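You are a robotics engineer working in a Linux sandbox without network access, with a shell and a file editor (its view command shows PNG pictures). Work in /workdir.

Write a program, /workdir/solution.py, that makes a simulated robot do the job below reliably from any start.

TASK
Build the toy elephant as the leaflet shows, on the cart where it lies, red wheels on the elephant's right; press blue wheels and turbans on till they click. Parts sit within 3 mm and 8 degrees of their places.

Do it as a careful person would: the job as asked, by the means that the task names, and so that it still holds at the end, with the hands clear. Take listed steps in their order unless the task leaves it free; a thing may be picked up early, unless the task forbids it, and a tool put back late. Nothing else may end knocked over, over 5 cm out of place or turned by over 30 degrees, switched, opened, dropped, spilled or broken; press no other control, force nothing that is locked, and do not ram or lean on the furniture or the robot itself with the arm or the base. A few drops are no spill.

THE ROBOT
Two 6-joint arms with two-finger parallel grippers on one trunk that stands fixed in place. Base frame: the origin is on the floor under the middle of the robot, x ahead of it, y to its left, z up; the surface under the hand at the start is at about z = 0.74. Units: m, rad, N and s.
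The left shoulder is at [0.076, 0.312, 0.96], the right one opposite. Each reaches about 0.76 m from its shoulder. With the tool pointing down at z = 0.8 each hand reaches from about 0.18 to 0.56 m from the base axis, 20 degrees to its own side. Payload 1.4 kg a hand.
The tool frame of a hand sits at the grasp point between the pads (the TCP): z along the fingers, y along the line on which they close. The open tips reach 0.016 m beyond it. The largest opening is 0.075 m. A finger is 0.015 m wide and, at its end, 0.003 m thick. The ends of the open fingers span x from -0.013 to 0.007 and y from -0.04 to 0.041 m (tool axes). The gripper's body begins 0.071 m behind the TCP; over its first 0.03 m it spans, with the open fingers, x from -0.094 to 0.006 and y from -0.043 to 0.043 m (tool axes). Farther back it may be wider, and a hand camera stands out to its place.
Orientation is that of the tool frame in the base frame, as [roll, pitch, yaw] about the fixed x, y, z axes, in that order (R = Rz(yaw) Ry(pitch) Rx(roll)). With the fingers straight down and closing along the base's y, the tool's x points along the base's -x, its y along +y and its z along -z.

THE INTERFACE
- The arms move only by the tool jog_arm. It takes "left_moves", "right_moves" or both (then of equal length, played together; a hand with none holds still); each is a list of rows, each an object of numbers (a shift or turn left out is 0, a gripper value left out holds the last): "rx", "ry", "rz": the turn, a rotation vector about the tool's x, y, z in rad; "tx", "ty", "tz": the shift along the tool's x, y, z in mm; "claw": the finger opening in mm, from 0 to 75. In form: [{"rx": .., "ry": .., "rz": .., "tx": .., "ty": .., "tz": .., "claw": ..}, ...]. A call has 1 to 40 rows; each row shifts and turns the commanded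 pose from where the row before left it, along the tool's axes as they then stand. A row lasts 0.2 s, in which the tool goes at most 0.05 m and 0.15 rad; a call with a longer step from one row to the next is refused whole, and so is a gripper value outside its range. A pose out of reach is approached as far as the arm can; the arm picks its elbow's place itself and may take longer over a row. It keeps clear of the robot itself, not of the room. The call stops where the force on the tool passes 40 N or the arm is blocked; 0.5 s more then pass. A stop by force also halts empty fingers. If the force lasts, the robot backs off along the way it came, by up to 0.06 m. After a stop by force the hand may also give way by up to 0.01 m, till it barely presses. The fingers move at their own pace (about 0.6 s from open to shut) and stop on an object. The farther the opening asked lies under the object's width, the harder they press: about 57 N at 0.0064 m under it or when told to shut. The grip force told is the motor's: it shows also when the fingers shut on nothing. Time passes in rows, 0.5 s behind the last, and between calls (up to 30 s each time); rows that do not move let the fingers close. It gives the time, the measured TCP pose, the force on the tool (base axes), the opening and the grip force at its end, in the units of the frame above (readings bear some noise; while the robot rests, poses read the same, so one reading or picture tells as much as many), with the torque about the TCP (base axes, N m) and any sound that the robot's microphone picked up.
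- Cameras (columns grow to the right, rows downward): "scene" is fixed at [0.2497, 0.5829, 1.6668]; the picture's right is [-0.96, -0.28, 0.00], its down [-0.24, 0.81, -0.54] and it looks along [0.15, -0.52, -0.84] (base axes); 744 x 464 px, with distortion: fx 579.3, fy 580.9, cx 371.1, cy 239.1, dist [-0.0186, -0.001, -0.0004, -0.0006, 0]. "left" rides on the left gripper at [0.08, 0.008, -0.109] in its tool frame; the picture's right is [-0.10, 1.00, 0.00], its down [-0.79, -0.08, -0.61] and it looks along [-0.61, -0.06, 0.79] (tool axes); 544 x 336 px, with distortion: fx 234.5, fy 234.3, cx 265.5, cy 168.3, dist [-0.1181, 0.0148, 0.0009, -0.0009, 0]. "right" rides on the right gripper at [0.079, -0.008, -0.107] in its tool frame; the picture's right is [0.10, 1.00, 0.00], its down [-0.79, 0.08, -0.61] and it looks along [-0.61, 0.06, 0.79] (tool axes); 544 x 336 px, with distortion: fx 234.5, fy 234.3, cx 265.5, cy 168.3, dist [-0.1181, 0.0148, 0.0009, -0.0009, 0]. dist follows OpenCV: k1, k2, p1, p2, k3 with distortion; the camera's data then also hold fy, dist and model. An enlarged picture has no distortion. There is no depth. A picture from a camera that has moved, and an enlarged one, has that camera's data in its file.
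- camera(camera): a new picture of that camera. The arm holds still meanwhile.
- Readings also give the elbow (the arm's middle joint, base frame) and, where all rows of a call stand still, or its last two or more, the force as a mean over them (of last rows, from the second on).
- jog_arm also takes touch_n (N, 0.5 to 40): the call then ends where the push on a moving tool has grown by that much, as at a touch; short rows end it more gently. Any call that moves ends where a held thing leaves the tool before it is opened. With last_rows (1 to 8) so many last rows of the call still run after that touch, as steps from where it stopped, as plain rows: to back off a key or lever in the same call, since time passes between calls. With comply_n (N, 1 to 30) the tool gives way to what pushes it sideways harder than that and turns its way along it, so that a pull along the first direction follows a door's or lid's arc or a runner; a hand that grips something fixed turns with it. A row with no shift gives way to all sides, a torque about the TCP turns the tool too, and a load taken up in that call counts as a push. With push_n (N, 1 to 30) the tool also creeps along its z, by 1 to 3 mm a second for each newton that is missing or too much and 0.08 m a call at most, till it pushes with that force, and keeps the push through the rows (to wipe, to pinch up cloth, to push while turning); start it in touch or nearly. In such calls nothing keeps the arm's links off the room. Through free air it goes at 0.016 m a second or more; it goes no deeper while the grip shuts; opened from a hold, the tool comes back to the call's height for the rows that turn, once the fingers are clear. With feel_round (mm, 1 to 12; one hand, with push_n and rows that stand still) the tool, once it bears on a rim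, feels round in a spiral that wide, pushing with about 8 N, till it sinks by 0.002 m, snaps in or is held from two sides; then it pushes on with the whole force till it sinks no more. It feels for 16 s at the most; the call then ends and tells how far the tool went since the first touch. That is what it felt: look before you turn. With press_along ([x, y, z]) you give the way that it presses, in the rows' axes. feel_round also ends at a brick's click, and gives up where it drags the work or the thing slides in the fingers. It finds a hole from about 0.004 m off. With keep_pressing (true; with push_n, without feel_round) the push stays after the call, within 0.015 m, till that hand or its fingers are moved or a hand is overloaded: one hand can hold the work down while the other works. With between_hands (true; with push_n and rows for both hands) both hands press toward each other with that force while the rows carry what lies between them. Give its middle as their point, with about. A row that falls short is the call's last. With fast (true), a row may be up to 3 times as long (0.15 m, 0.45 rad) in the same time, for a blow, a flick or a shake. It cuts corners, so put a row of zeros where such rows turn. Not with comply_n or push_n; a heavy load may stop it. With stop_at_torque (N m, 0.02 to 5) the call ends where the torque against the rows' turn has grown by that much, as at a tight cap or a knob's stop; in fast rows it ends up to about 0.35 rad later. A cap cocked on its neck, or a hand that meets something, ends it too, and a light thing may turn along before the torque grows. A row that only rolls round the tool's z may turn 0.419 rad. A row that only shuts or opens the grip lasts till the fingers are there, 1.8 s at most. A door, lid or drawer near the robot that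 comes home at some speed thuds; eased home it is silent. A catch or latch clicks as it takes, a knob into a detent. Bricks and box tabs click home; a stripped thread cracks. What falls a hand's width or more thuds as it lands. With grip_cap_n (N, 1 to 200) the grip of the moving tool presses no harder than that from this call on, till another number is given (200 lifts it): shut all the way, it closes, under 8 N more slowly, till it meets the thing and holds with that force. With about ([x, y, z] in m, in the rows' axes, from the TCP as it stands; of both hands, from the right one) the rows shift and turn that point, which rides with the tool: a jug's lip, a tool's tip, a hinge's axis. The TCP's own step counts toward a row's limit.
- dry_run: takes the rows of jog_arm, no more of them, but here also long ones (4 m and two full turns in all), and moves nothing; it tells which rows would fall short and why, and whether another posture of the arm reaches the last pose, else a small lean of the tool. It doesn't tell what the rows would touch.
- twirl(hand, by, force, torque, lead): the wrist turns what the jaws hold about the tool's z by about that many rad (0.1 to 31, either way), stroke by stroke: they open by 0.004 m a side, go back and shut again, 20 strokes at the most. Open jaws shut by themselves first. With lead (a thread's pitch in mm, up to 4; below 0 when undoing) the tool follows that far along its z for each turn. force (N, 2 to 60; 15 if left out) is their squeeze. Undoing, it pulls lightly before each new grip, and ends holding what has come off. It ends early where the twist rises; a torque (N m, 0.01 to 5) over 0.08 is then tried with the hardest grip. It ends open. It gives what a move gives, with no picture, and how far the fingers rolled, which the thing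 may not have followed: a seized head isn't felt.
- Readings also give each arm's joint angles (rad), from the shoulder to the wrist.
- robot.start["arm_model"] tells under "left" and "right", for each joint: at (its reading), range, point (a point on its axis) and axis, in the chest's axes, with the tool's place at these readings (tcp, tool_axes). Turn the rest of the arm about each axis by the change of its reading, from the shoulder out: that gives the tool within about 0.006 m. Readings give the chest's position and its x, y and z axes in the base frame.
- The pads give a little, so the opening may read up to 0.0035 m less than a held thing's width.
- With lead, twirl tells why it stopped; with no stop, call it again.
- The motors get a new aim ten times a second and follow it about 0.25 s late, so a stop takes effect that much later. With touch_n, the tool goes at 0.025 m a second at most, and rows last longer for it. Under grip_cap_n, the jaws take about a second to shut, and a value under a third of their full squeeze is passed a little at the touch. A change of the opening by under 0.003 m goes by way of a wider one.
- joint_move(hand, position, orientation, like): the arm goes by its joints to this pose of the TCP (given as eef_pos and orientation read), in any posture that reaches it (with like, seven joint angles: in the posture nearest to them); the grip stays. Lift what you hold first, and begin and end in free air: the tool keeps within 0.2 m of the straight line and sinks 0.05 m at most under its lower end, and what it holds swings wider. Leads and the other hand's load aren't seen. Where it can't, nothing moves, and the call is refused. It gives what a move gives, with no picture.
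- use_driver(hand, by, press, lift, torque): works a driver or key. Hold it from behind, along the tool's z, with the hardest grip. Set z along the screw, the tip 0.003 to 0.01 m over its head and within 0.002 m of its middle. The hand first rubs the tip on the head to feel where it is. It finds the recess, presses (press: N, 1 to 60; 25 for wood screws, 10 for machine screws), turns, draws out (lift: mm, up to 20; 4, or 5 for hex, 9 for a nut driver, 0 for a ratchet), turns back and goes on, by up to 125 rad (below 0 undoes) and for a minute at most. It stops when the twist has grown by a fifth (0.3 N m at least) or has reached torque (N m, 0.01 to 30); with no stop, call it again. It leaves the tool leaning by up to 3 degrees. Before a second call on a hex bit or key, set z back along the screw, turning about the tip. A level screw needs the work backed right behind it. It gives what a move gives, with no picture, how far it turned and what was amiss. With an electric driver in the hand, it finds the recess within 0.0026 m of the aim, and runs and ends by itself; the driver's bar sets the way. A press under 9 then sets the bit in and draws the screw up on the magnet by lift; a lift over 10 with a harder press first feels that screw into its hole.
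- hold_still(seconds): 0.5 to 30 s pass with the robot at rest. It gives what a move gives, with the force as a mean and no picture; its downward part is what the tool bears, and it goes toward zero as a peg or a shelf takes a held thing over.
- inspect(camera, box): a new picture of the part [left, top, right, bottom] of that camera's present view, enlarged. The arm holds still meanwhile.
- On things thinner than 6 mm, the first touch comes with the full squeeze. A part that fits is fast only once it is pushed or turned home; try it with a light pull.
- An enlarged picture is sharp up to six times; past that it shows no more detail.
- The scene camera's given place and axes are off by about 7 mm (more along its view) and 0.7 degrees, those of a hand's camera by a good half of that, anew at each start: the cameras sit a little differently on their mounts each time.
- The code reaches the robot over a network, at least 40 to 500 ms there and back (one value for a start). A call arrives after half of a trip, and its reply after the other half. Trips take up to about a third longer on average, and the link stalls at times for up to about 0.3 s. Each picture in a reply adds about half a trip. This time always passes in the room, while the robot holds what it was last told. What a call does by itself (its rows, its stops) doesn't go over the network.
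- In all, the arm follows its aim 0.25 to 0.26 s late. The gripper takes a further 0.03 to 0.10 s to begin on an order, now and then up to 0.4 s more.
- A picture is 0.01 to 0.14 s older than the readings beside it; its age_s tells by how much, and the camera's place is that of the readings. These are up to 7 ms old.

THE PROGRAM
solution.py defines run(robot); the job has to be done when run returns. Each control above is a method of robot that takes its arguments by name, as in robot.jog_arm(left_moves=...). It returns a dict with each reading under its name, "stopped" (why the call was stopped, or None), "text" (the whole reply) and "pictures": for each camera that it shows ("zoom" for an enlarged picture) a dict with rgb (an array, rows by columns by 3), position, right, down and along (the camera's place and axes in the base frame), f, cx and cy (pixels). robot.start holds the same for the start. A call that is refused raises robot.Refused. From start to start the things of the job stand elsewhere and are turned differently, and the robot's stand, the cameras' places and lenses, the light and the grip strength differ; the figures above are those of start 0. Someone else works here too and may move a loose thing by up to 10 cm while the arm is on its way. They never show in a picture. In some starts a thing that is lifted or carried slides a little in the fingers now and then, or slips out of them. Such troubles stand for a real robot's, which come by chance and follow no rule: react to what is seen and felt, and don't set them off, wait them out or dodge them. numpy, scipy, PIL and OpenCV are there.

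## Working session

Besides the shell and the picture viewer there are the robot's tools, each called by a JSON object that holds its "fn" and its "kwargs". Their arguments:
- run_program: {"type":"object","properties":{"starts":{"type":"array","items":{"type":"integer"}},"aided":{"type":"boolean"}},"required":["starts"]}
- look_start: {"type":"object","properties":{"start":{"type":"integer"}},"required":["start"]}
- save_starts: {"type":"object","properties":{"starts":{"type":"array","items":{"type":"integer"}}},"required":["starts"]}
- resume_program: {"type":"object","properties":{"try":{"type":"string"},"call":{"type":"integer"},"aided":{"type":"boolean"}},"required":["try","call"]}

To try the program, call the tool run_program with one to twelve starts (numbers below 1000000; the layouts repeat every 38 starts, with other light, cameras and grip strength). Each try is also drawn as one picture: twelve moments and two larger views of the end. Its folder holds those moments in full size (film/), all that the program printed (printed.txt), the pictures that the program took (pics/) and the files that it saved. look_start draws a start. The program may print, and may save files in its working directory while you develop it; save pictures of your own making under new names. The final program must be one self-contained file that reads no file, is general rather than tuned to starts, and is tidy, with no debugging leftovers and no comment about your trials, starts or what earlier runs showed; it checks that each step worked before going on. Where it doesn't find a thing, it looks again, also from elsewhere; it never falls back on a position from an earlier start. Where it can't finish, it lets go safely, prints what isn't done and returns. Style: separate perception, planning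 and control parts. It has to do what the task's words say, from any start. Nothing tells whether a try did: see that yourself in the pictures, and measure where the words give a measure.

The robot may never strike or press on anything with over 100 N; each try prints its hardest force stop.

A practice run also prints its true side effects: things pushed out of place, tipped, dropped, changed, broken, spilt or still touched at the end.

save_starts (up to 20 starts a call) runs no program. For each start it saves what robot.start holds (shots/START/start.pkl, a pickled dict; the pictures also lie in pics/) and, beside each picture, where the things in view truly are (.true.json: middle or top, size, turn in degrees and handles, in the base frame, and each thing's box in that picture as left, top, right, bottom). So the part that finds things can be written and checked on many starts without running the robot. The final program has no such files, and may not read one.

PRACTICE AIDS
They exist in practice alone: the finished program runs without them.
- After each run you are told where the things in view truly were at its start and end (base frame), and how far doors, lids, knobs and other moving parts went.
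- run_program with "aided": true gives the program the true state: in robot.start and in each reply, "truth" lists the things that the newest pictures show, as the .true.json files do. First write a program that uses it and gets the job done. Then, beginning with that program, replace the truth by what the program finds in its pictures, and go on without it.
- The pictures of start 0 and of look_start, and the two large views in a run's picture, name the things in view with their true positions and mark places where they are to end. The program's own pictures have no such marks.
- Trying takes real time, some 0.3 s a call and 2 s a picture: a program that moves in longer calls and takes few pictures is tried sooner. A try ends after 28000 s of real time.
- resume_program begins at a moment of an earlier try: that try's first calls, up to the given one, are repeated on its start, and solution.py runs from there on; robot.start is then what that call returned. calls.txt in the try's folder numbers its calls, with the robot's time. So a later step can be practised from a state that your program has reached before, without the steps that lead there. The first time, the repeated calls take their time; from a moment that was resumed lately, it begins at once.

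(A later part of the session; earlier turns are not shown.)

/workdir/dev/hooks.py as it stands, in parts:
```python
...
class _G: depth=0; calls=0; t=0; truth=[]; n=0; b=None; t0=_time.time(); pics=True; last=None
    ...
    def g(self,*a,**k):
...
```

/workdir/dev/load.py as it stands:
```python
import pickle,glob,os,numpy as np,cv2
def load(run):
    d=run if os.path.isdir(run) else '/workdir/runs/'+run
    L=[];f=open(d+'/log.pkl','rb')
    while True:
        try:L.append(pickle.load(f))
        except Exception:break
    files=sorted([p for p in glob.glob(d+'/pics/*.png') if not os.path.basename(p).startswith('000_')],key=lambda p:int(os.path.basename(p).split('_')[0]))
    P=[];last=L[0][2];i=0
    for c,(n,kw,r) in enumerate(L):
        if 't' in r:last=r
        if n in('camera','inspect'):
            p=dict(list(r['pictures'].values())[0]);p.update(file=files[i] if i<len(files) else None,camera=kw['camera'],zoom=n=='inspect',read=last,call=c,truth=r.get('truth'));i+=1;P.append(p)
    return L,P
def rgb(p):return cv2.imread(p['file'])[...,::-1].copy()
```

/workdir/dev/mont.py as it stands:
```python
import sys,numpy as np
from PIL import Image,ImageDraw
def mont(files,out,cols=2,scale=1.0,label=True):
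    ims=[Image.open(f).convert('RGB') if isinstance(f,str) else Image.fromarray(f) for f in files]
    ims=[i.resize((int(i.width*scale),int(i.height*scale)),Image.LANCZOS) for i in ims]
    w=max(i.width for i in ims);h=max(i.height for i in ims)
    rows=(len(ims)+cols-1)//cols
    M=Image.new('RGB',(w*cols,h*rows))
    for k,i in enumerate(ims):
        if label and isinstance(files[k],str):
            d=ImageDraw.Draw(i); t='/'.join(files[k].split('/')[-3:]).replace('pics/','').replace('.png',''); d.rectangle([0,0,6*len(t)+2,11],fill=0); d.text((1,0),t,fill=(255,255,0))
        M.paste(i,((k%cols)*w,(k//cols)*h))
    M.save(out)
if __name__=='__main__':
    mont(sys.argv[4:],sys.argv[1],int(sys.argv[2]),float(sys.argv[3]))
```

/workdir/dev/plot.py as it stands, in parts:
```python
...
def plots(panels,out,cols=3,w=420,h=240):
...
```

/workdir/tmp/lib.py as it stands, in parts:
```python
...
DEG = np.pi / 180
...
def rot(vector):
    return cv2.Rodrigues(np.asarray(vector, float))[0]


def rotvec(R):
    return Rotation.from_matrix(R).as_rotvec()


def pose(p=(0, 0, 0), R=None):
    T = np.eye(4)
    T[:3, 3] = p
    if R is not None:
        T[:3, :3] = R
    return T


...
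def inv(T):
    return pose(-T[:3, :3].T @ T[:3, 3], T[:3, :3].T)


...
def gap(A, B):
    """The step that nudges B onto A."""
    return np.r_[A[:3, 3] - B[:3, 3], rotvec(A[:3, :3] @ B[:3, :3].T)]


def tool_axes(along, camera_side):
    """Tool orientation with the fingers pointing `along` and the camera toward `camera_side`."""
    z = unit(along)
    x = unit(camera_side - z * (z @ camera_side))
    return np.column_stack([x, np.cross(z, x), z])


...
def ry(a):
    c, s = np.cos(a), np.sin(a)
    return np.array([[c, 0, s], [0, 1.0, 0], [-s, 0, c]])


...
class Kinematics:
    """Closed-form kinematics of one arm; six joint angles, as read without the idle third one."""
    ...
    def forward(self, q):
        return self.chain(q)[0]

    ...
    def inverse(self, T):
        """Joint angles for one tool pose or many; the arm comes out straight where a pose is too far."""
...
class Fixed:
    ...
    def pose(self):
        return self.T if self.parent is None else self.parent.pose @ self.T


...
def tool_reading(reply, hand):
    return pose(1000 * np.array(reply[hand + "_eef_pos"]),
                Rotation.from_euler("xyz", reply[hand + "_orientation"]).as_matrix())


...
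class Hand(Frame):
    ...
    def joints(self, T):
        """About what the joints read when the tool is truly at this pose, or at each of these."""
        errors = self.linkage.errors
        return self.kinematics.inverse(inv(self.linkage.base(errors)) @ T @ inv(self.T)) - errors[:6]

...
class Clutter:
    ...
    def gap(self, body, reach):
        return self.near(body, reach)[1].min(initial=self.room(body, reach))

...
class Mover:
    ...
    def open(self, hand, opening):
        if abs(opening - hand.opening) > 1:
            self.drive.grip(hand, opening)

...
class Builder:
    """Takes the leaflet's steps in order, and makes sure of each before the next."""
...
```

```bash
cd /workdir && cat tmp/x.py; cat dev/plot.py dev/build.py dev/log.py dev/hooks.py dev/ed.py
```

```text
def run(robot):
    import pickle
    b=Builder(robot);h=b.world.hands['left'];d=b.drive;arm=d.arms[h];out=[]
    T0=pose([560,250,900],ry(-.17)@tool_axes(-Z,-X));d.run(h,[h.joints(T0)])
    def do(tag,rows,**kw):
        r=robot.jog_arm(left_moves=rows,**kw)
        for row in rows:arm.aim=arm.aim@pose([row.get(a,0) for a in('tx','ty','tz')],rot([row.get(a,0) for a in('rx','ry','rz')]))
        out.append((tag,arm.aim,tool_reading(r,'left'),r['left_joint angles'],r['left_contact_force'],r['t']))
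    for i in range(14):do('tinyrot',[{'rz':.002*(-1)**i}])
    for i in range(14):do('one',[{'tz':.1*(-1)**i}])
    for i in range(14):do('one+zeros',[{'tz':.1*(-1)**i},{},{},{}])
    for i in range(14):do('six',[{'tz':.1*(-1)**k} for k in range(6)])
    for i in range(14):do('touch',[{'tz':.1*(-1)**i}],touch_n=40)
    for i in range(14):do('pm1',[{'tz':1.*(-1)**k} for k in range(2)])
    for i in range(28):do('ramp',[{'tx':.5*(-1)**(i//7)}])
    for i in range(28):do('ramp+z',[{'tx':.5*(-1)**(i//7)},{},{},{}])
    pickle.dump(out,open('out.pkl','wb'))
import numpy as np,cv2
def plots(panels,out,cols=3,w=420,h=240):
    ims=[]
    for title,curves in panels:
        im=np.full((h,w,3),255,np.uint8);xs=np.concatenate([c[0] for c in curves]);ys=np.concatenate([c[1] for c in curves])
        x0,x1,y0,y1=xs.min(),xs.max(),ys.min(),ys.max()
        for (x,y),col in zip(curves,[(200,0,0),(0,140,0),(0,0,220),(0,0,0),(150,0,150),(0,150,150)]):
            P=np.c_[10+(np.array(x)-x0)/(x1-x0+1e-9)*(w-20),h-10-(np.array(y)-y0)/(y1-y0+1e-9)*(h-30)].astype(np.int32)
            cv2.polylines(im,[P],False,col,1,cv2.LINE_AA)
            for p in P:cv2.circle(im,tuple(map(int,p)),2,col,-1)
        cv2.putText(im,f'{title} x[{x0:.2f},{x1:.2f}] y[{y0:.2f},{y1:.2f}]',(4,13),0,.42,(0,0,0));cv2.rectangle(im,(0,0),(w-1,h-1),(150,150,150));ims.append(im)
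    while len(ims)%cols:ims.append(0*ims[0])
    cv2.imwrite(out,np.vstack([np.hstack(ims[i:i+cols]) for i in range(0,len(ims),cols)]))
import glob,os,sys
W='/workdir/'
def source(upto='z'):
    return ''.join(open(f).read() for f in sorted(glob.glob(W+'src/[a-z]_*.py')) if os.path.basename(f)[0]<=upto)
if __name__=='__main__':
    s=source()
    if 'final' not in sys.argv:
        s+='\n'+open(W+'dev/log.py').read()+open(W+'dev/hooks.py').read()
        for f in sys.argv[1:]:s+='\n'+(open(f).read() if os.path.exists(f) else f)+'\n'
    open(W+'solution.py','w').write(s);compile(s,'solution.py','exec')
import pickle as _pk
class Logged:
    def __init__(s,robot):
        s._r=robot;s.start=robot.start;s.Refused=robot.Refused
        s._f=open('log.pkl','wb');s._w('start',{},robot.start)
    def _w(s,n,kw,r):
        d=dict(r)
        d['pictures']={k:{a:b for a,b in v.items() if a!='rgb'} for k,v in r.get('pictures',{}).items()}
        _pk.dump((n,kw,d),s._f);s._f.flush()
    def __getattr__(s,n):
        f=getattr(s._r,n)
        def g(**kw):
            r=f(**kw);s._w(n,kw,r);return r
        return g

import time as _time, traceback as _tb, functools as _ft
np.set_printoptions(precision=1, suppress=True, linewidth=200)
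class _G: depth=0; calls=0; t=0; truth=[]; n=0; b=None; t0=_time.time(); pics=True; last=None
def _say(*a): print(f'[{_G.calls} {_time.time()-_G.t0:.0f}s]'+' '*_G.depth,*a,flush=True)
def _name(a):
    if isinstance(a,Part): return a.kind.name
    if isinstance(a,(Hand,Site,Camera)): return a.name
    if isinstance(a,Stance): return f'<{a.hand.name} c{a.cost:.1f} z{a.tool[:3,2].round(2).tolist()} x{a.tool[:3,0]} at{a.tool[:3,3]} o{a.opening:.0f}{" askew"*int(a.askew)}>'
    if isinstance(a,Transfer): return f'<{a.part.kind.name} {a.cost:.1f} to {a.place.site.name if a.place.site else a.place.T[:3,3]}>'
    if isinstance(a,(bool,np.bool_,int,float,type(None))): return f'{a:.1f}' if isinstance(a,float) else str(a)
    return '.'
def _trace(cls,name,after=None,before=True):
    f=getattr(cls,name)
    def g(self,*a,**k):
        if before:_say(name,*map(_name,a))
        _G.depth+=1
        try:r=f(self,*a,**k)
        finally:_G.depth-=1
        if after:
            s=after(self,r,*a)
            if s is not None:_say(f' {name} ->',s)
        return r
    setattr(cls,name,g)
_TN={'axle':'axle','wheel':'blue wheel','elephant':'wooden elephant'}
def _err(p):
    c=[np.array(t['centre'])*1e3 for t in _G.truth if 'centre' in t and t['name'].endswith(_TN.get(p.kind.name,p.kind.name))]
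    return min((p.centre-x for x in c),key=norm) if c else ''
def _sheet(tag,w,pictures):
    if not _G.pics or not pictures:return
    views=w.belief.predict(pictures,w.present(),w.things()+[f for h in w.hands.values() for f in (h,*h.fingers)],np.zeros(len(w.belief.P)));ims=[]
    for pic in pictures:
        im=np.clip(pic.rgb,0,255).astype(np.uint8).copy()
        for f,o,J in views:
            if o.picture is pic:
                o.search(3);o.evidence(np.zeros(6),0)
                for u,k in zip(o.pixels,o.weights):cv2.circle(im,tuple(int(v) for v in np.round(u*16)),14,(0,255,0) if k>.5 else (255,0,255),-1,cv2.LINE_AA,4)
        ims.append(cv2.resize(im,(im.shape[1]*380//im.shape[0],380),interpolation=cv2.INTER_AREA))
    _G.n+=1;cv2.imwrite(f'v{_G.calls:04d}_{tag}.jpg',np.hstack(ims)[...,::-1],[1,88])
_fit=World.fit
def _fit2(self,*a,**k):
    _G.last=_fit(self,*a,**k);_G.fits.append(_G.last);del _G.fits[:-3];return _G.last
_G.fits=[];World.fit=_fit2
def _followed(w,r,p,pics,strays):
    _sheet(p.kind.name,w,pics)
    d=np.sqrt(np.abs(np.diag(w.belief.doubt(p,w.bench))))
    return f"{p.kind.name} {r} "+' / '.join(' '.join(f'{o.picture.mount.name[0]}{o.support:.2f}x{len(o.points)}' for o in f.outlines(p)) for f in _G.fits[-len(strays):])+f' err{_err(p)} sd{d[:3].round(2).tolist()}'+(f' inhand{p.T[:3,3]}{p.T[:3,2].round(3).tolist()} w{p.parent.opening:.1f}' if isinstance(p.parent,Hand) else '')
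def _observed(w,r,pics):
    _sheet('obs',w,pics);return f'{pics[0].mount.name} {r.support(*w.things()):.2f}x{r.count(*w.things())} cart{_err(w.cart)}'
def _state(i,r,*a):
    m=i.miss();return f'{_name(r)} {[_name(x) for x in a]} d={i.distance():.1f} lat{m-i.way*(m@i.way)} F{np.array(_G.reply[i.hand.name+"_contact_force"])}'
_trace(World,'follow',_followed,False);_trace(World,'observe',_observed,False)
_trace(World,'find',lambda w,r,p,pic,*a:f'{p.kind.name} {r} {pic.mount.name} {_err(p) if r else ""} {p.centre if r else ""} up{p.pose[2,2]:.2f}',False)
_trace(World,'find_fingers',lambda w,r,h:f'{r} {h.camera.T[:3,3]}',False)
_trace(Planner,'next_carry',lambda s,r,*a:_name(r))
_trace(Planner,'path',lambda s,r,*a:None if r else 'NO PATH',False)
_trace(Lookout,'view',lambda s,r,h,p,*a:f'{h.name} {r} {h.camera.pose[:3,3]-p}',False)
for _n in ('take','bring','set_down','insert','back'):_trace(Fitter,_n)
for _n in ('settle','feed','stir','lean'):_trace(Insertion,_n,_state,False)
class _Spy(Logged):
    def _w(s,n,kw,r):
        Logged._w(s,n,kw,r);_G.calls+=n!='start'
        if r.get('truth') and (n in('camera','inspect')):_G.truth=r['truth']+[t for t in _G.truth if t['name'] not in {u['name'] for u in r['truth']}]
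        if 't' in r:_G.reply=r
        for l in r['text'].split('\n'):
            if not l.startswith(('left_','right_','t:','chest','truth','taken','left joints','right joints')) and 'of its own' not in l:_say('!!',l[:300])
_run=run
def run(robot):
    try:_run(_Spy(robot))
    except Exception:_say(_tb.format_exc()[-900:])
    _say('END robot time',_G.reply['t'],'cpu',round(_time.process_time()))
def sub(f,a,b,n=1):
    import glob
    f=glob.glob('/workdir/src/'+f+'_*.py')[0] if len(f)==1 else f
    s=open(f).read();assert s.count(a)>=1,('missing',f,a);assert n==0 or s.count(a)==n,('count',s.count(a),a);open(f,'w').write(s.replace(a,b))
def between(f,a,b,new):
    import glob
    f=glob.glob('/workdir/src/'+f+'_*.py')[0] if len(f)==1 else f
    s=open(f).read();i=s.index(a);j=s.index(b,i+1) if b else len(s);open(f,'w').write(s[:i]+new+s[j:])
```

```bash
cd /workdir/dev && cat off.py | head -30; cat > t16.py <<'E'
import pickle,numpy as np
from plot import plots
np.set_printoptions(precision=1,suppress=True,linewidth=200)
o=pickle.load(open('../runs/014_start1/out.pkl','rb'))
tags=list(dict.fromkeys(x[0] for x in o));P=[]
for t in tags:
    r=[x for x in o if x[0]==t];p=np.array([x[2][:3,3] for x in r]);a=np.array([x[1][:3,3] for x in r])
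    n=np.arange(len(r));print(t,'dt',np.diff([x[5] for x in r]).mean().round(2),'sd',(p-a).std(0).round(2).tolist(),'mean',(p-a).mean(0))
    P.append((t,[(n,p[:,i]-p[:,i].mean()) for i in range(3)]+[(n,a[:,0]-a[:,0].mean())]))
plots(P,'../tmp/v.png')
E
python t16.py
```

```text
import os;os.environ['OPENBLAS_NUM_THREADS']='1'
import sys,json,pickle,time,glob;sys.path[:0]=['/workdir/dev']
from load import *
import build
open('/workdir/tmp/lib.py','w').write(build.source())
exec(compile(build.source(),'/workdir/tmp/lib.py','exec'),globals())
from mont import mont
np.set_printoptions(precision=2,suppress=True,linewidth=200)
KINDS={k.name:k for k in (CART,AXLE,WHEEL,ELEPHANT,EARS,SADDLE,SEAT,RIDER,GUARD,TURBAN,PARASOL)}
def save(f,im):cv2.imwrite(f,im[...,::-1])
def truths(n):
    T={}
    for f in glob.glob(f'/workdir/shots/{n}/pics/*.true.json'):
        for t in json.load(open(f))['things']:
            if 'centre' in t:T[t['name'],tuple(t['centre'])]=t
    return list(T.values())
def overlay(pic,views,sc=1):
    im=cv2.resize(np.clip(pic.rgb,0,255).astype(np.uint8),None,fx=sc,fy=sc,interpolation=cv2.INTER_CUBIC)
    for f,o,J in views:
        if o.picture is not pic:continue
        w=getattr(o,'weights',np.zeros(len(o.pixels)))
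        for u,k in zip(o.pixels,w):
            cv2.circle(im,tuple(int(v) for v in np.round(((u+.5)*sc-.5)*16)),14,(0,255,0) if k>.5 else (255,0,255),-1,cv2.LINE_AA,4)
    return im
class Still:
    """fake robot: start pictures only; zooms are resampled crops"""
    def __init__(s,n):s.start=pickle.load(open(f'/workdir/shots/{n}/start.pkl','rb'));s.n=0
    def camera(s,camera):return s.start
    def inspect(s,camera,box):
        s.n+=1;p=s.start['pictures'][camera];k=min(2.5,p['rgb'].shape[1]/(box[2]-box[0]))
tinyrot dt 0.78 sd [3.78, 0.25, 1.65] mean [24.1 -3.1 -5.8]
one dt 0.78 sd [1.82, 0.14, 1.41] mean [24.7 -3.1 -6.3]
one+zeros dt 1.38 sd [0.32, 0.2, 0.35] mean [25.5 -3.  -5.7]
six dt 1.78 sd [2.04, 0.26, 1.63] mean [25.7 -3.  -7. ]
touch dt 0.79 sd [2.1, 0.27, 1.72] mean [26.3 -2.9 -6.3]
pm1 dt 0.98 sd [2.63, 0.18, 2.02] mean [25.  -2.7 -8.4]
ramp dt 0.78 sd [4.73, 0.51, 2.11] mean [17.6 -1.9 -5.3]
ramp+z dt 1.38 sd [4.64, 0.55, 1.89] mean [17.7 -1.9 -5.2]
```

View /workdir/tmp/v.png

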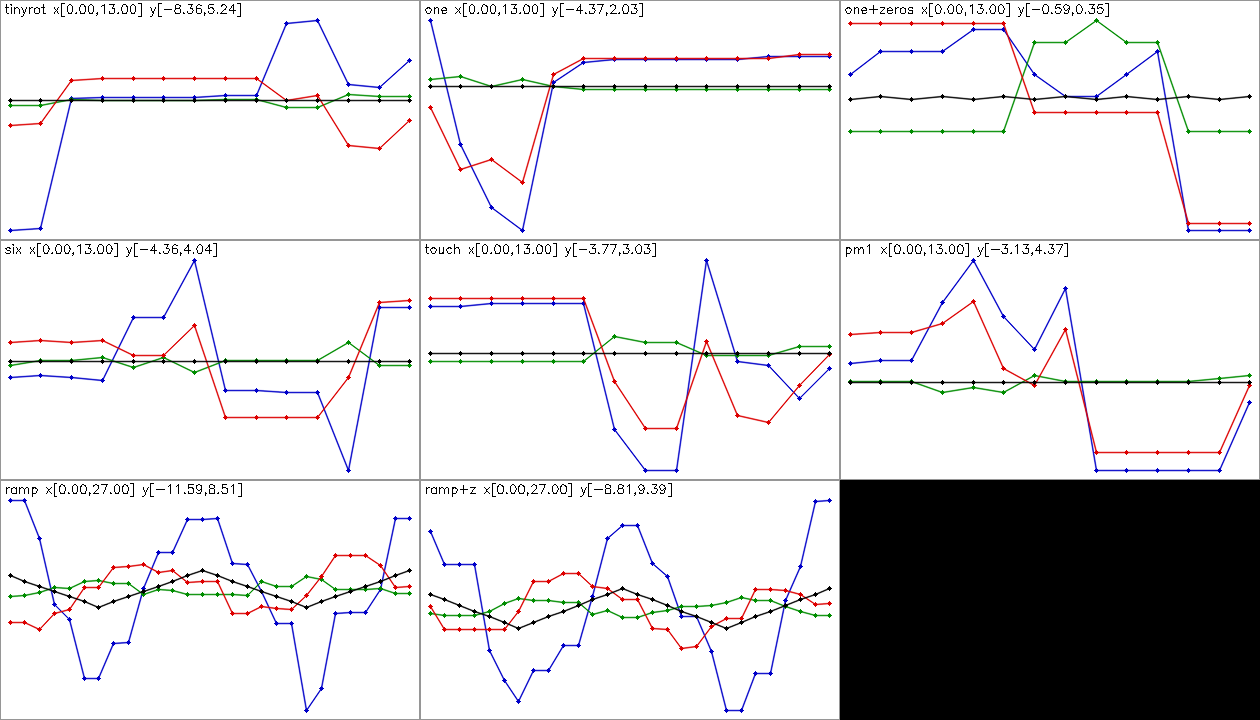

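```bash
cd /workdir/dev && cat > t16.py <<'E'
from off import *
np.set_printoptions(precision=2,suppress=True,linewidth=200)
o=pickle.load(open('../runs/014_start1/out.pkl','rb'))
K=Kinematics('left')
for i,x in enumerate(o):
    if i<16 or 84<=i<100:
        print(i,x[0],x[1][:3,3],x[2][:3,3],K.inverse(x[1])/DEG,(K.inverse(x[2])-K.inverse(x[1]))/DEG,x[4])
E
python t16.py; head -12 ../runs/014_start1/calls.txt | cut -c1-300; head ../runs/014_start1/printed.txt | cut -c1-300
```

```text
0 tinyrot [507.08 257.14 834.69] [522.8 253.7 827.3] [ 5.39 70.46 28.72 87.41 91.13  5.11] [ 0.14 -1.17  2.96 -5.99 -0.23  0.21] [-7.0, 0.8, -1.4]
1 tinyrot [507.08 257.14 834.69] [522.9 253.7 827.4] [ 5.38 70.46 28.73 87.4  91.13  5.22] [ 0.15 -1.09  2.78 -5.89 -0.23  0.1 ] [-7.9, 0.6, -2.3]
2 tinyrot [507.08 257.14 834.69] [531.3 254.1 830.2] [ 5.39 70.46 28.72 87.41 91.13  5.11] [ 0.06 -0.53  0.67 -6.22 -0.05  0.14] [-6.4, 0.6, -0.4]
3 tinyrot [507.08 257.14 834.69] [531.4 254.  830.3] [ 5.38 70.46 28.73 87.4  91.13  5.22] [ 0.05 -0.66  0.88 -6.37 -0.16  0.01] [-4.3, 0.8, -1.4]
4 tinyrot [507.08 257.14 834.69] [531.4 254.  830.3] [ 5.39 70.46 28.72 87.41 91.13  5.11] [ 0.04 -0.66  0.89 -6.38 -0.16  0.11] [-4.7, 0.9, -1.4]
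5 tinyrot [507.08 257.14 834.69] [531.4 254.  830.3] [ 5.38 70.46 28.73 87.4  91.13  5.22] [ 0.05 -0.66  0.88 -6.37 -0.16  0.01] [-4.6, 0.5, -1.2]
6 tinyrot [507.08 257.14 834.69] [531.4 254.  830.3] [ 5.39 70.46 28.72 87.41 91.13  5.11] [ 0.04 -0.66  0.89 -6.38 -0.16  0.11] [-5.2, 0.8, -1.5]
7 tinyrot [507.08 257.14 834.69] [531.5 254.1 830.3] [ 5.38 70.46 28.73 87.4  91.13  5.22] [ 0.03 -0.59  0.73 -6.3  -0.16 -0.01] [-5.2, 0.0, -1.8]
8 tinyrot [507.08 257.14 834.69] [531.5 254.1 830.3] [ 5.39 70.46 28.72 87.41 91.13  5.11] [ 0.02 -0.59  0.75 -6.31 -0.16  0.1 ] [-5.0, -0.1, -1.3]
9 tinyrot [507.08 257.14 834.69] [536.2 253.6 828.9] [ 5.38 70.46 28.73 87.4  91.13  5.22] [ 0.07 -0.09 -0.1  -6.93 -0.07  0.03] [-4.4, 0.7, -2.5]
10 tinyrot [507.08 257.14 834.69] [536.4 253.6 829.2] [ 5.39 70.46 28.72 87.41 91.13  5.11] [ 0.06 -0.11 -0.15 -6.93 -0.06  0.13] [-4.4, -0.2, -1.4]
11 tinyrot [507.08 257.14 834.69] [532.2 254.4 826. ] [ 5.38 70.46 28.73 87.4  91.13  5.22] [ 0.01  0.29  0.01 -6.27 -0.12 -0.03] [2.0, -0.1, -0.4]
12 tinyrot [507.08 257.14 834.69] [532.  254.3 825.8] [ 5.39 70.46 28.72 87.41 91.13  5.11] [ 0.01  0.11  0.4  -6.49 -0.12  0.09] [0.9, 0.5, -0.9]
13 tinyrot [507.08 257.14 834.69] [533.8 254.3 827.6] [ 5.38 70.46 28.73 87.4  91.13  5.22] [-0.01 -0.06  0.24 -6.68 -0.13  0.06] [-4.0, -0.5, -2.0]
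14 one [507.07 257.15 834.59] [533.8 254.3 827.7] [ 5.38 70.44 28.79 87.36 91.13  5.22] [-0.01 -0.04  0.15 -6.61 -0.13  0.06] [-2.7, 0.3, -1.3]
15 one [507.08 257.14 834.69] [530.  254.4 825.8] [ 5.38 70.46 28.73 87.4  91.13  5.22] [ 0.03  0.04  0.63 -6.19 -0.1  -0.  ] [2.6, 0.3, -1.3]
84 ramp [506.58 257.14 834.75] [531.4 254.5 826.4] [ 5.39 70.06 29.51 87.02 91.13  5.22] [ 0.01  0.45 -0.38 -5.94 -0.07 -0.03] [-2.3, -0.3, -1.7]
85 ramp [506.08 257.14 834.8 ] [531.4 254.6 826.4] [ 5.39 69.67 30.26 86.65 91.13  5.23] [-0.    0.83 -1.11 -5.58 -0.07 -0.04] [-2.0, -0.2, -2.6]
86 ramp [505.59 257.15 834.86] [527.7 254.9 825.7] [ 5.4  69.31 30.97 86.31 91.13  5.23] [-0.02  1.03 -1.16 -4.86 -0.09  0.06] [2.0, -1.1, -0.3]
87 ramp [505.09 257.15 834.92] [521.4 255.4 827.2] [ 5.4  68.95 31.66 85.97 91.13  5.24] [-0.    0.44 -0.07 -4.16 -0.08 -0.05] [2.3, 0.0, -0.1]
88 ramp [504.59 257.15 834.97] [520.  255.3 827.6] [ 5.41 68.61 32.32 85.65 91.13  5.24] [ 0.01  0.64 -0.48 -3.66 -0.11 -0.03] [1.9, 0.1, -0.2]
89 ramp [504.1  257.15 835.03] [514.3 255.9 829.7] [ 5.41 68.28 32.96 85.34 91.13  5.25] [ 0.01  0.04  0.49 -3.   -0.09 -0.04] [2.4, -0.1, -0.1]
90 ramp [503.6  257.15 835.08] [514.3 256.  829.7] [ 5.42 67.96 33.58 85.05 91.13  5.25] [-0.01  0.35 -0.11 -2.7  -0.09 -0.06] [2.4, 0.6, -0.6]
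91 ramp [504.1  257.15 835.03] [517.7 255.7 831.6] [ 5.41 68.28 32.96 85.34 91.13  5.25] [-0.02 -0.16  0.24 -3.46 -0.12 -0.06] [-3.2, 1.4, -0.3]
92 ramp [504.59 257.15 834.97] [517.8 255.7 831.7] [ 5.41 68.61 32.32 85.65 91.13  5.24] [-0.01 -0.42  0.72 -3.68 -0.12 -0.06] [-4.1, -0.3, -1.0]
93 ramp [505.09 257.15 834.92] [522.9 254.7 831.9] [ 5.4  68.95 31.66 85.97 91.13  5.24] [ 0.04 -0.3   0.17 -4.36 -0.14  0.  ] [-5.7, 0.6, -1.2]
94 ramp [505.59 257.15 834.86] [526.4 255.2 831.1] [ 5.4  69.31 30.97 86.31 91.13  5.23] [-0.02 -0.24  0.1  -5.02 -0.07 -0.06] [-6.8, 1.3, -1.5]
95 ramp [506.08 257.14 834.8 ] [526.4 255.1 831.3] [ 5.39 69.67 30.26 86.65 91.13  5.23] [-0.01 -0.59  0.73 -5.31 -0.07 -0.05] [-5.0, 0.4, -0.9]
96 ramp [506.58 257.14 834.75] [529.5 254.7 830.2] [ 5.39 70.06 29.51 87.02 91.13  5.22] [ 0.01 -0.65  0.96 -6.11 -0.07 -0.03] [-4.4, -0.1, -1.8]
97 ramp [507.08 257.14 834.69] [529.5 254.7 830.3] [ 5.38 70.46 28.73 87.4  91.13  5.22] [ 0.02 -1.04  1.71 -6.47 -0.08 -0.02] [-4.8, 0.7, -1.5]
98 ramp [506.58 257.14 834.75] [529.6 254.7 830.3] [ 5.39 70.06 29.51 87.02 91.13  5.22] [ 0.01 -0.57  0.78 -6.01 -0.07 -0.03] [-3.5, -0.1, -1.3]
99 ramp [506.08 257.14 834.8 ] [525.3 254.7 827.2] [ 5.39 69.67 30.26 86.65 91.13  5.23] [ 0.04 -0.17  0.92 -5.46 -0.12 -0.01] [1.6, 0.0, -0.7]
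1 3.6 s jog_arm
2 4.4 s jog_arm
3 5.2 s jog_arm
4 5.9 s jog_arm
5 6.7 s jog_arm
6 7.5 s jog_arm
7 8.3 s jog_arm
8 9.0 s jog_arm
9 9.8 s jog_arm
10 10.6 s jog_arm
11 11.4 s jog_arm
12 12.2 s jog_arm
```

```bash
cd /workdir && cat > tmp/x.py <<'E'
def run(robot):
    import pickle
    b=Builder(robot);h=b.world.hands['left'];d=b.drive;arm=d.arms[h];out=[];K=h.kinematics
    T0=pose([400,300,960],ry(-.4)@tool_axes(-Z,-X));d.run(h,[h.joints(T0)])
    q=K.inverse(arm.aim);dq=np.array([.4,.5,-.5,.6,.6,.6])*DEG
    def row(T):
        l=inv(arm.aim)@T;s,r=l[:3,3].round(1),rotvec(l[:3,:3]);arm.aim=arm.aim@pose(s,rot(r))
        return dict(zip(("tx", "ty", "tz", "rx", "ry", "rz"), map(float, (*s, *r))))
    modes=[('one',1,0,{}),('one+zeros',1,3,{}),('four',4,0,{}),('touch',1,0,{'touch_n':40}),('fast',1,0,{'fast':True}),('comply',1,0,{'comply_n':30}),('torque',1,0,{'stop_at_torque':5}),('claw',1,-1,{})]
    for m,(tag,n,z,kw) in enumerate(modes):
        for i in range(22):
            rows=[]
            for k in range(n):
                q=q+dq*(-1)**m/n;rows.append(row(K.forward(q)))
            rows+=[{}]*z if z>=0 else [{'claw':75}]
            r=robot.jog_arm(left_moves=rows,**kw)
            out.append((tag,arm.aim,tool_reading(r,'left'),r['left_joint angles'],r['left_contact_force'],r['t']))
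    pickle.dump(out,open('out.pkl','wb'))
E
python dev/build.py tmp/x.py
```

```text
(no output)
```

{"fn": "run_program", "kwargs": {"starts": [1], "aided": true}}

```text
start 1: the program ran to its end; ended at 172 s after 177 calls; force stops 0; side effects: none; picture: runs/015_start1/film.png
truly, at the start (base frame, m): red wheel with axle middle [0.368, 0.33, 0.768], turned -69.0 degrees; red wheel with axle middle [0.448, 0.33, 0.768], turned -69.0 degrees; wooden elephant middle [0.589, 0.4, 0.791], turned -37.0 degrees; elephant ears middle [0.583, -0.057, 0.77], turned -90.0 degrees; red saddle middle [0.318, 0.423, 0.76], turned 153.0 degrees; yellow seat middle [0.293, 0.333, 0.751], turned 140.0 degrees; toy parasol middle [0.616, -0.18, 0.776], turned 106.0 degrees; blue rider middle [0.364, 0.012, 0.764], turned -29.0 degrees; green guard middle [0.282, -0.195, 0.762], turned -131.0 degrees; blue rider middle [0.678, 0.088, 0.764], turned -47.0 degrees; green guard middle [0.505, -0.142, 0.762], turned -95.0 degrees; blue wheel middle [0.368, -0.02, 0.768], turned 180.0 degrees; blue wheel middle [0.448, -0.02, 0.768], turned 180.0 degrees; orange turban middle [0.472, -0.092, 0.748], turned 94.0 degrees; orange turban middle [0.459, -0.175, 0.748], turned -64.0 degrees; gilt spire middle [0.323, -0.43, 0.76], turned -90.0 degrees
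truly, at the end (base frame, m): red wheel with axle middle [0.368, 0.33, 0.768], turned -69.0 degrees; red wheel with axle middle [0.448, 0.33, 0.768], turned -69.0 degrees; wooden elephant middle [0.589, 0.4, 0.791], turned -37.0 degrees; elephant ears middle [0.583, -0.057, 0.77], turned -90.0 degrees; red saddle middle [0.318, 0.423, 0.76], turned 153.0 degrees; yellow seat middle [0.293, 0.333, 0.751], turned 140.0 degrees; toy parasol middle [0.616, -0.18, 0.776], turned 106.0 degrees; blue rider middle [0.364, 0.012, 0.764], turned -29.0 degrees; green guard middle [0.282, -0.195, 0.762], turned -131.0 degrees; blue rider middle [0.678, 0.088, 0.764], turned -47.0 degrees; green guard middle [0.505, -0.142, 0.762], turned -95.0 degrees; blue wheel middle [0.368, -0.02, 0.768], turned 180.0 degrees; blue wheel middle [0.448, -0.02, 0.768], turned 180.0 degrees; orange turban middle [0.472, -0.092, 0.748], turned 94.0 degrees; orange turban middle [0.459, -0.175, 0.748], turned -64.0 degrees; gilt spire middle [0.323, -0.43, 0.76], turned -90.0 degrees
```

```bash
cd /workdir/dev && cat > t16.py <<'E'
from off import *
from plot import plots
o=pickle.load(open('../runs/015_start1/out.pkl','rb'));K=Kinematics('left')
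tags=list(dict.fromkeys(x[0] for x in o));P=[]
for t in tags:
    r=[x for x in o if x[0]==t][3:];g=np.array([gap(x[2],x[1]) for x in r]);g[:,3:]/=DEG
    l=np.array([K.inverse(x[2])-K.inverse(x[1]) for x in r])/DEG
    n=np.arange(len(r));print(t,'sd',g.std(0),'lag',l.mean(0),l.std(0))
    P.append((t,[(n,g[:,i]-g[:,i].mean()) for i in range(3)]))
plots(P,'../tmp/v.png',4,320,200)
E
python t16.py
```

```text
one sd [0.63 0.42 0.39 0.09 0.15 0.15] lag [-0.21 -0.19  0.2  -0.09 -0.29 -0.17] [0.09 0.21 0.24 0.18 0.11 0.14]
one+zeros sd [0.42 0.38 0.31 0.1  0.17 0.1 ] lag [ 0.13  0.41 -0.28  0.38  0.32  0.24] [0.1  0.17 0.23 0.2  0.13 0.11]
four sd [0.42 0.4  0.43 0.11 0.12 0.12] lag [-0.25 -0.33  0.38 -0.25 -0.37 -0.2 ] [0.11 0.13 0.15 0.15 0.14 0.14]
touch sd [0.42 0.34 0.26 0.12 0.16 0.14] lag [ 0.16  0.39 -0.31  0.38  0.26  0.26] [0.08 0.16 0.21 0.2  0.15 0.17]
fast sd [0.41 0.38 0.3  0.09 0.13 0.12] lag [-0.14 -0.21  0.27 -0.12 -0.27 -0.11] [0.08 0.14 0.17 0.16 0.11 0.13]
comply sd [0.28 0.35 0.34 0.16 0.15 0.14] lag [ 0.14  0.37 -0.28  0.35  0.26  0.27] [0.14 0.14 0.17 0.17 0.21 0.17]
torque sd [0.39 0.49 0.42 0.14 0.15 0.14] lag [-0.17 -0.27  0.28 -0.17 -0.27 -0.17] [0.13 0.15 0.18 0.2  0.14 0.12]
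claw sd [0.37 0.28 0.38 0.1  0.15 0.1 ] lag [ 0.14  0.46 -0.39  0.46  0.27  0.17] [0.07 0.15 0.18 0.19 0.11 0.12]
```

View /workdir/tmp/v.png

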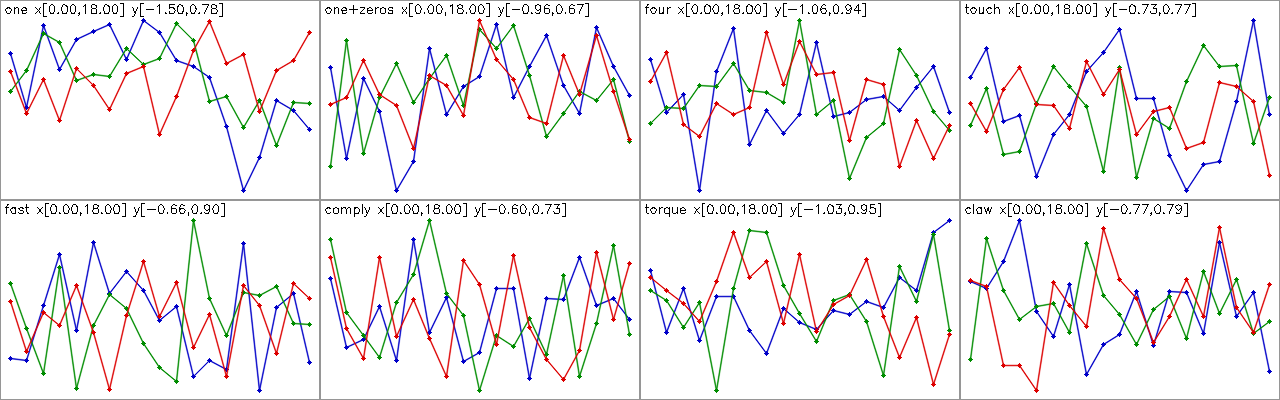

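```bash
cd /workdir/dev && cat > t16.py <<'E'
from off import *
o=pickle.load(open('../runs/015_start1/out.pkl','rb'));K=Kinematics('left')
tags=list(dict.fromkeys(x[0] for x in o));P=[]
A=[];B=[];F=[]
for t in tags:
    r=[x for x in o if x[0]==t][3:];g=np.array([gap(x[2],x[1]) for x in r]);g[:,3:]/=DEG
    h=np.array([gap(K.forward(np.delete(x[3],2)),x[1]) for x in r]);h[:,3:]/=DEG
    f=np.array([x[4] for x in r]);F.append(f-f.mean(0))
    A.append(g-g.mean(0));B.append(h-h.mean(0))
A=np.vstack(A);B=np.vstack(B);F=np.vstack(F)
print(A.std(0),B.std(0),(A-B).std(0),F.std(0));print(np.corrcoef(A.T));print([np.corrcoef(A[1:,i],A[:-1,i])[0,1].round(2) for i in range(6)])
print(o[5][3],o[6][3])
print([np.corrcoef(A[:,i],F[:,i])[0,1].round(2) for i in range(3)])
print(((A/A.std(0))**4).mean(0))
E
python t16.py; cat ../src/j_fitter.py ../src/k_builder.py
```

```text
[0.43 0.38 0.36 0.12 0.15 0.13] [0.47 0.4  0.41 0.12 0.15 0.12] [0.24 0.24 0.24 0.05 0.07 0.06] [1.6  0.57 0.77]
[[ 1.    0.03 -0.04  0.01 -0.07  0.08]
 [ 0.03  1.   -0.09 -0.24  0.15  0.14]
 [-0.04 -0.09  1.    0.14 -0.26 -0.07]
 [ 0.01 -0.24  0.14  1.   -0.13  0.  ]
 [-0.07  0.15 -0.26 -0.13  1.    0.17]
 [ 0.08  0.14 -0.07  0.    0.17  1.  ]]
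[np.float64(0.24), np.float64(0.12), np.float64(0.08), np.float64(0.17), np.float64(0.13), np.float64(0.08)]
[0.033, 0.126, 0.0, 1.801, 0.885, 1.632, 0.056] [0.042, 0.133, 0.0, 1.796, 0.895, 1.644, 0.066]
[np.float64(0.04), np.float64(0.07), np.float64(0.22)]
[3.29 2.98 2.67 2.4  3.03 2.81]


# ======================================================================
# Control: taking, fitting and pressing one part
# ======================================================================

IN_GRIP = variances((0.6, 0.25, 0.6), (0.8, 1.5, 0.8))
SLIPPED = variances((4, 0.3, 4), (1, 10, 1))
SQUEEZE = 7


class Fitter:
    def __init__(self, world, planner, drive, mover, lookout):
        self.world, self.planner, self.drive, self.mover, self.lookout = world, planner, drive, mover, lookout

    def take(self, part, stance):
        """Grips a part and lifts it."""
        world, drive, hand, planned = self.world, self.drive, stance.hand, part.pose

        def tool():
            return part.kind.nearest(part.pose, planned) @ inv(planned) @ stance.tool

        self.mover.make_room(hand, [stance.tool, shifted(stance.tool, stance.lead_out)])
        self.mover.travel(hand, shifted(stance.tool, stance.lead_out), stance.opening)
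        for wide in ([hand.camera.shoot()], []):
            part.known = world.follow(part, self.lookout.close_ups(part) + wide, (0.2 * ON_TABLE, 25 * ON_TABLE))
            if not part.known or norm(gap(tool(), stance.tool) * [1, 1, 1, 40, 40, 40]) > 4:
                raise Setback(f"the {part.kind.name} isn't where it was")
            if wide:
                drive.settle(hand, shifted(tool(), stance.lead_out), 1.2, loose=unit(stance.lead_out))
                drive.settle(hand, shifted(tool(), 0.55 * stance.lead_out), 1.2, loose=unit(stance.lead_out))
            drive.settle(hand, tool(), 0.9)
        drive.grip(hand, stance.grip.width - SQUEEZE, 6 if stance.askew else 200)
        part.hand_to(hand, IN_GRIP)
        part.T = inv(stance.grip.T) if stance.askew else self.centred(part, stance.grip)
        hand.held = part
        drive.slide(hand, hand.pose, shifted(hand.pose, stance.lead_in), 3)
        drive.arms[hand].learn(0.7)
        if stance.askew:
            drive.grip(hand, stance.grip.width - SQUEEZE)
        self.check_held(hand, stance.grip)

    @staticmethod
    def centred(part, grip):
        """A part's pose in the hand once the fingers have pushed it to their middle."""
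        due = part.kind.nearest(inv(grip.T), part.T)
        return shifted(part.T, (apply(due, part.kind.centre) - apply(part.T, part.kind.centre)) * Y)

    def check_held(self, hand, grip, point=None, radius=None):
        part = hand.held
        if not -4.5 < hand.opening - grip.width < 2:
            raise Setback(f"the fingers don't hold the {part.kind.name} as they should")
        if not self.world.follow(part, self.lookout.close_ups(part, point, radius), (0.3 * IN_GRIP, SLIPPED)):
            raise Setback(f"the {part.kind.name} isn't seen in the hand")

    def bring(self, transfer):
        """Carries the held part to its place's lead-in; the stance there, for the grip as it really is."""
        hand = transfer.take.hand
        stance = self.planner.amend(transfer)
        if stance is None:
            raise Setback(f"the {transfer.part.kind.name} sits badly in the hand")
        self.mover.make_room(hand, stance.tools())
        self.mover.travel(hand, shifted(stance.tool, stance.lead_in))
        self.check_held(hand, stance.grip)
        return stance

    def let_go(self, stance, base, covariance):
        hand = stance.hand
        self.drive.relax(hand)
        hand.held.hand_to(base, covariance)
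        hand.held = None
        self.drive.grip(hand, stance.opening)
        self.withdraw(hand, stance.lead_out)

    def withdraw(self, hand, lead):
        self.drive.slide(hand, hand.pose, shifted(hand.pose, lead), 4)
        self.drive.arms[hand].learn(0.7)

    def set_down(self, stance, place):
        """Sets the held part on the table, or in its rack."""
        world, drive, hand, part = self.world, self.drive, stance.hand, stance.hand.held
        T = part.kind.nearest(place.T, stance.tool @ part.T)
        tool = T @ inv(part.T)
        drive.settle(hand, shifted(tool, 14 * Z), 1.0, loose=Z)
        drive.slide(hand, shifted(tool, 14 * Z), shifted(tool, -1.5 * Z), 2)
        self.let_go(stance, world.bench, ON_TABLE)
        part.put(inv(world.bench.pose) @ T, ON_TABLE, world.bench)
        part.known = world.follow(part, self.lookout.close_ups(part), (ON_TABLE, 25 * ON_TABLE))

    def insert(self, stance, site, backing=None):
        """Fits the held part to its site and lets go of it."""
        hand, part = stance.hand, stance.hand.held
        insertion = Insertion(self.world, self.drive, stance, site)
        if backing is None:
            mouth = insertion.mouth()
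            self.lookout.view(self.world.other(hand), mouth, 25, 220, beside=stance,
                              across=unit((stance.tool @ hand.camera.T)[:3, 3] - mouth))
        for attempt in range(5):
            self.line_up(insertion)
            if insertion.feed(attempt):
                break
            insertion.back_off()
        else:
            raise Setback(f"the {site.name} doesn't go in")
        if site.clicks:
            insertion.press(backing)
        elif not site.short:
            insertion.lean(3)
        self.let_go(stance, self.world.part_at(site.base), variances(*site.play))
        part.site = site

    def line_up(self, insertion):
        """Brings the part just in front of its site, by what the cameras show."""
        site, hand = insertion.site, insertion.hand
        insertion.settle(site.depth + 9, 1.5)
        for _ in range(4):
            insertion.settle(site.depth + 4, 0.8)
            before = insertion.miss()
            self.world.part_at(site.base).loosen(SLIGHTLY)
            self.check_held(hand, insertion.stance.grip, (insertion.mouth() + hand.held.centre) / 2, site.kind.radius + 25)
            if norm(insertion.miss() - before) < 1:
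                break
        insertion.settle(site.depth + 2.5, 0.5)

    def back(self, stance, axle, short):
        """Pushes an axle home with the shut fingertips, and leaves them on its wheel."""
        drive, hand, way = self.drive, stance.hand, -unit(stance.lead_in)
        self.mover.make_room(hand, stance.tools())
        self.mover.travel(hand, shifted(stance.tool, stance.lead_in), 0)
        self.world.follow(axle, self.lookout.close_ups(axle) + [hand.camera.shoot()], (SLIGHTLY,))
        tool = shifted(stance.tool, self.world.goal(axle.site)[:3, 3] - (stance.tool @ inv(stance.grip.T))[:3, 3])
        start = shifted(tool, -(short + 5) * way)
        drive.settle(hand, start, 0.8, loose=way)
        drive.slide(hand, start, shifted(tool, 1.5 * way), 2)
        drive.arms[hand].learn(0.5, way)
        drive.push({hand: (tool, 2 * way)})
        axle.put(AXLE.nearest(axle.site.T, axle.T), variances(*axle.site.play), self.world.cart)


class Insertion:
    """The last stretch of a held part's way into its site. Distances count back from where it is home."""

    def __init__(self, world, drive, stance, site):
        self.world, self.drive, self.stance, self.site = world, drive, stance, site
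        self.hand, self.part, self.arm = stance.hand, stance.hand.held, drive.arms[stance.hand]
        self.way, self.clicks = world.goal(site)[:3, :3] @ site.way, drive.clicks

    def mouth(self):
        return apply(self.world.goal(self.site), self.site.lead - self.site.depth * self.site.way)

    def tool(self, distance):
        goal = self.site.kind.nearest(self.world.goal(self.site), self.stance.tool @ self.part.T)
        return goal @ pose(-distance * self.site.way) @ inv(self.part.T)

    def miss(self):
        return apply(self.part.pose, self.site.lead) - apply(self.world.goal(self.site), self.site.lead)

    def distance(self):
        return -self.miss() @ self.way

    def settle(self, distance, tolerance):
        self.drive.settle(self.hand, self.tool(distance), tolerance, apply(self.part.T, self.site.lead), self.way)

    def feed(self, attempt):
        """Feeds the part in, and stirs it where it sticks; has it got as far as it goes without force?"""
        site, aimed = self.site, self.site.depth + 2.5
        enough = site.short + (3.5 if site.clicks or site.short else 1.5)
        while self.distance() > enough:
            ahead = max(aimed - (5.5 if aimed > site.depth - 5 else 12), site.short - 0.5)
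            self.drive.slide(self.hand, self.tool(aimed), self.tool(ahead), 2)
            aimed, reached = ahead, self.distance()
            if reached > max(enough, aimed + 2):
                self.stir(attempt)
                aimed = self.distance()
                if aimed > max(enough, reached - 1):
                    return False
            elif aimed > site.short + 3:
                self.arm.learn(0.3, self.way)
        return True

    def stir(self, attempt):
        """Leans lightly on the part while leading it round a small spiral."""
        tool, axes = self.tool(self.distance() - 1), pointing(self.way)
        angles = np.arange(1, 25) * np.pi / 4
        radii = (2.5 + 0.7 * attempt) * np.sin(angles / 6)
        targets = [self.hand.exact_joints(shifted(tool, r * axes @ rz(a) @ X)) for a, r in zip(angles, radii)]
        force = (1.5 + 0.5 * attempt) * self.way
        self.drive.play({self.hand: self.arm.rows(targets[:1], force) + self.arm.rows(targets[1:], force)})

    def back_off(self):
        self.drive.slide(self.hand, self.tool(self.distance()), self.tool(self.site.depth + 9), 3)
        self.arm.learn(0.7)

    def lean(self, force, backing=None):
        pushes = {self.hand: (self.tool(self.distance()), force * self.way)}
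        if backing:
            pushes[backing.hand] = (backing.tool, -(force + 2) * self.way)
        self.drive.push(pushes)

    def press(self, backing):
        """Presses harder and harder, against the other hand if that backs the work, till it clicks."""
        if backing:
            backing.tool = backing.hand.pose
        for force in np.arange(3, 34, 3):
            self.lean(force, backing)
            if self.drive.clicks > self.clicks:
                break
        self.drive.relax(self.hand, *([backing.hand] if backing else []))
        if self.drive.clicks == self.clicks:
            raise Setback(f"the {self.site.name} doesn't click")


# ======================================================================
# The job
# ======================================================================

class Builder:
    """Takes the leaflet's steps in order, and makes sure of each before the next."""

    def __init__(self, robot):
        self.world = World(robot)
        self.planner, self.drive = Planner(self.world), Drive(robot, self.world)
        self.mover = Mover(self.world, self.planner, self.drive)
        self.lookout = Lookout(self.world, self.planner, self.mover)
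        self.fitter = Fitter(self.world, self.planner, self.drive, self.mover, self.lookout)

    def build(self):
        self.lookout.survey()
        for site in SITES:
            setbacks = 0
            while not self.world.part_at(site):
                try:
                    self.advance(site)
                except Setback as setback:
                    print(f"{site.name}: {setback}")
                    setbacks += 1
                    if setbacks > 3 or any(hand.held for hand in self.world.hands.values()):
                        raise

    def advance(self, site):
        """Makes the next carry that a site calls for."""
        self.lookout.refresh()
        backing = self.planner.backing(site.base or site) if site.kind in (AXLE, WHEEL) else None
        transfer = self.planner.next_carry(site, backing)
        if transfer is None:
            raise Setback("no way to do it was found")
        part, fitter = transfer.part, self.fitter
        fitter.take(part, transfer.take)
        stance = fitter.bring(transfer)
        if transfer.place.site is None:
            fitter.set_down(stance, transfer.place)
            return
        if site.kind is WHEEL:
            fitter.back(backing, self.world.part_at(site.base), 0)
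        fitter.insert(stance, site, backing if site.kind is WHEEL else None)
        if site.kind is AXLE:
            fitter.back(backing, part, site.short)
        if backing:
            fitter.withdraw(backing.hand, backing.lead_out)
        self.confirm(part)

    def confirm(self, part):
        site = part.site
        seen = self.world.follow(part, self.lookout.close_ups(part), (SLIGHTLY, variances(3, 5)))
        miss = gap(part.pose, part.kind.nearest(self.world.goal(site), part.pose))
        print("confirm", site.name, seen, miss[:3].round(1), (miss[3:] / DEG).round(1))
        if not seen or norm(miss[:3]) > 2.2 or norm(miss[3:]) > 6 * DEG:
            raise Setback("it doesn't sit in its place")


def run(robot):
    Builder(robot).build()
```

```bash
cd /workdir/dev && cat load.py; cat > t16.py <<'E'
from off import *
from plot import plots
o=pickle.load(open('../runs/014_start1/out.pkl','rb'));K=Kinematics('left')
tags=list(dict.fromkeys(x[0] for x in o));P=[]
np.set_printoptions(precision=1)
for t in tags[:6]:
    r=[x for x in o if x[0]==t];print(t,np.array([x[4][0] for x in r]),np.array([x[2][0,3]-530 for x in r]))
E
python t16.py
```

```text
import pickle,glob,os,numpy as np,cv2
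def load(run):
    d=run if os.path.isdir(run) else '/workdir/runs/'+run
    L=[];f=open(d+'/log.pkl','rb')
    while True:
        try:L.append(pickle.load(f))
        except Exception:break
    files=sorted([p for p in glob.glob(d+'/pics/*.png') if not os.path.basename(p).startswith('000_')],key=lambda p:int(os.path.basename(p).split('_')[0]))
    P=[];last=L[0][2];i=0
    for c,(n,kw,r) in enumerate(L):
        if 't' in r:last=r
        if n in('camera','inspect'):
            p=dict(list(r['pictures'].values())[0]);p.update(file=files[i] if i<len(files) else None,camera=kw['camera'],zoom=n=='inspect',read=last,call=c,truth=r.get('truth'));i+=1;P.append(p)
    return L,P
def rgb(p):return cv2.imread(p['file'])[...,::-1].copy()
tinyrot [-7.  -7.9 -6.4 -4.3 -4.7 -4.6 -5.2 -5.2 -5.  -4.4 -4.4  2.   0.9 -4. ] [-7.2 -7.1  1.3  1.4  1.4  1.4  1.4  1.5  1.5  6.2  6.4  2.2  2.   3.8]
one [-2.7  2.6  5.7  1.9 -8.8 -3.8 -4.6 -2.6 -4.5 -4.5 -5.  -4.4 -3.8 -4.4] [ 3.8  0.  -1.9 -2.6  1.9  2.5  2.6  2.6  2.6  2.6  2.6  2.7  2.7  2.7]
one+zeros [-3.2 -3.2 -4.6 -4.  -3.3 -4.2 -0.7 -0.2 -0.8 -3.7 -4.1 -3.  -2.3 -2.6] [2.7 2.8 2.8 2.8 2.9 2.9 2.7 2.6 2.6 2.7 2.8 2.  2.  2. ]
six [-3.6 -0.3 -0.2 -4.   0.1  1.6 -5.3  1.9  0.1  1.7  1.8 -3.4 -4.7 -3.9] [ 2.1  2.2  2.1  2.   4.5  4.5  6.8  1.6  1.6  1.5  1.5 -1.6  4.9  4.9]
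touch [ -4.5  -4.6  -5.6  -5.   -4.6  -4.9   6.6   0.5   1.3  -7.5   2.1   1.6 -10.4  -3.7] [ 4.9  4.9  5.   5.   5.   5.   0.9 -0.4 -0.4  6.4  3.1  3.   1.9  2.9]
pm1 [-2.4 -1.9 -1.8 -9.7 -0.1 -1.5  1.  -4.8  1.5  1.2  2.   0.9  1.5 -3.7] [ 2.7  2.8  2.8  4.9  6.4  4.4  3.2  5.4 -1.1 -1.1 -1.1 -1.1 -1.1  1.3]
```

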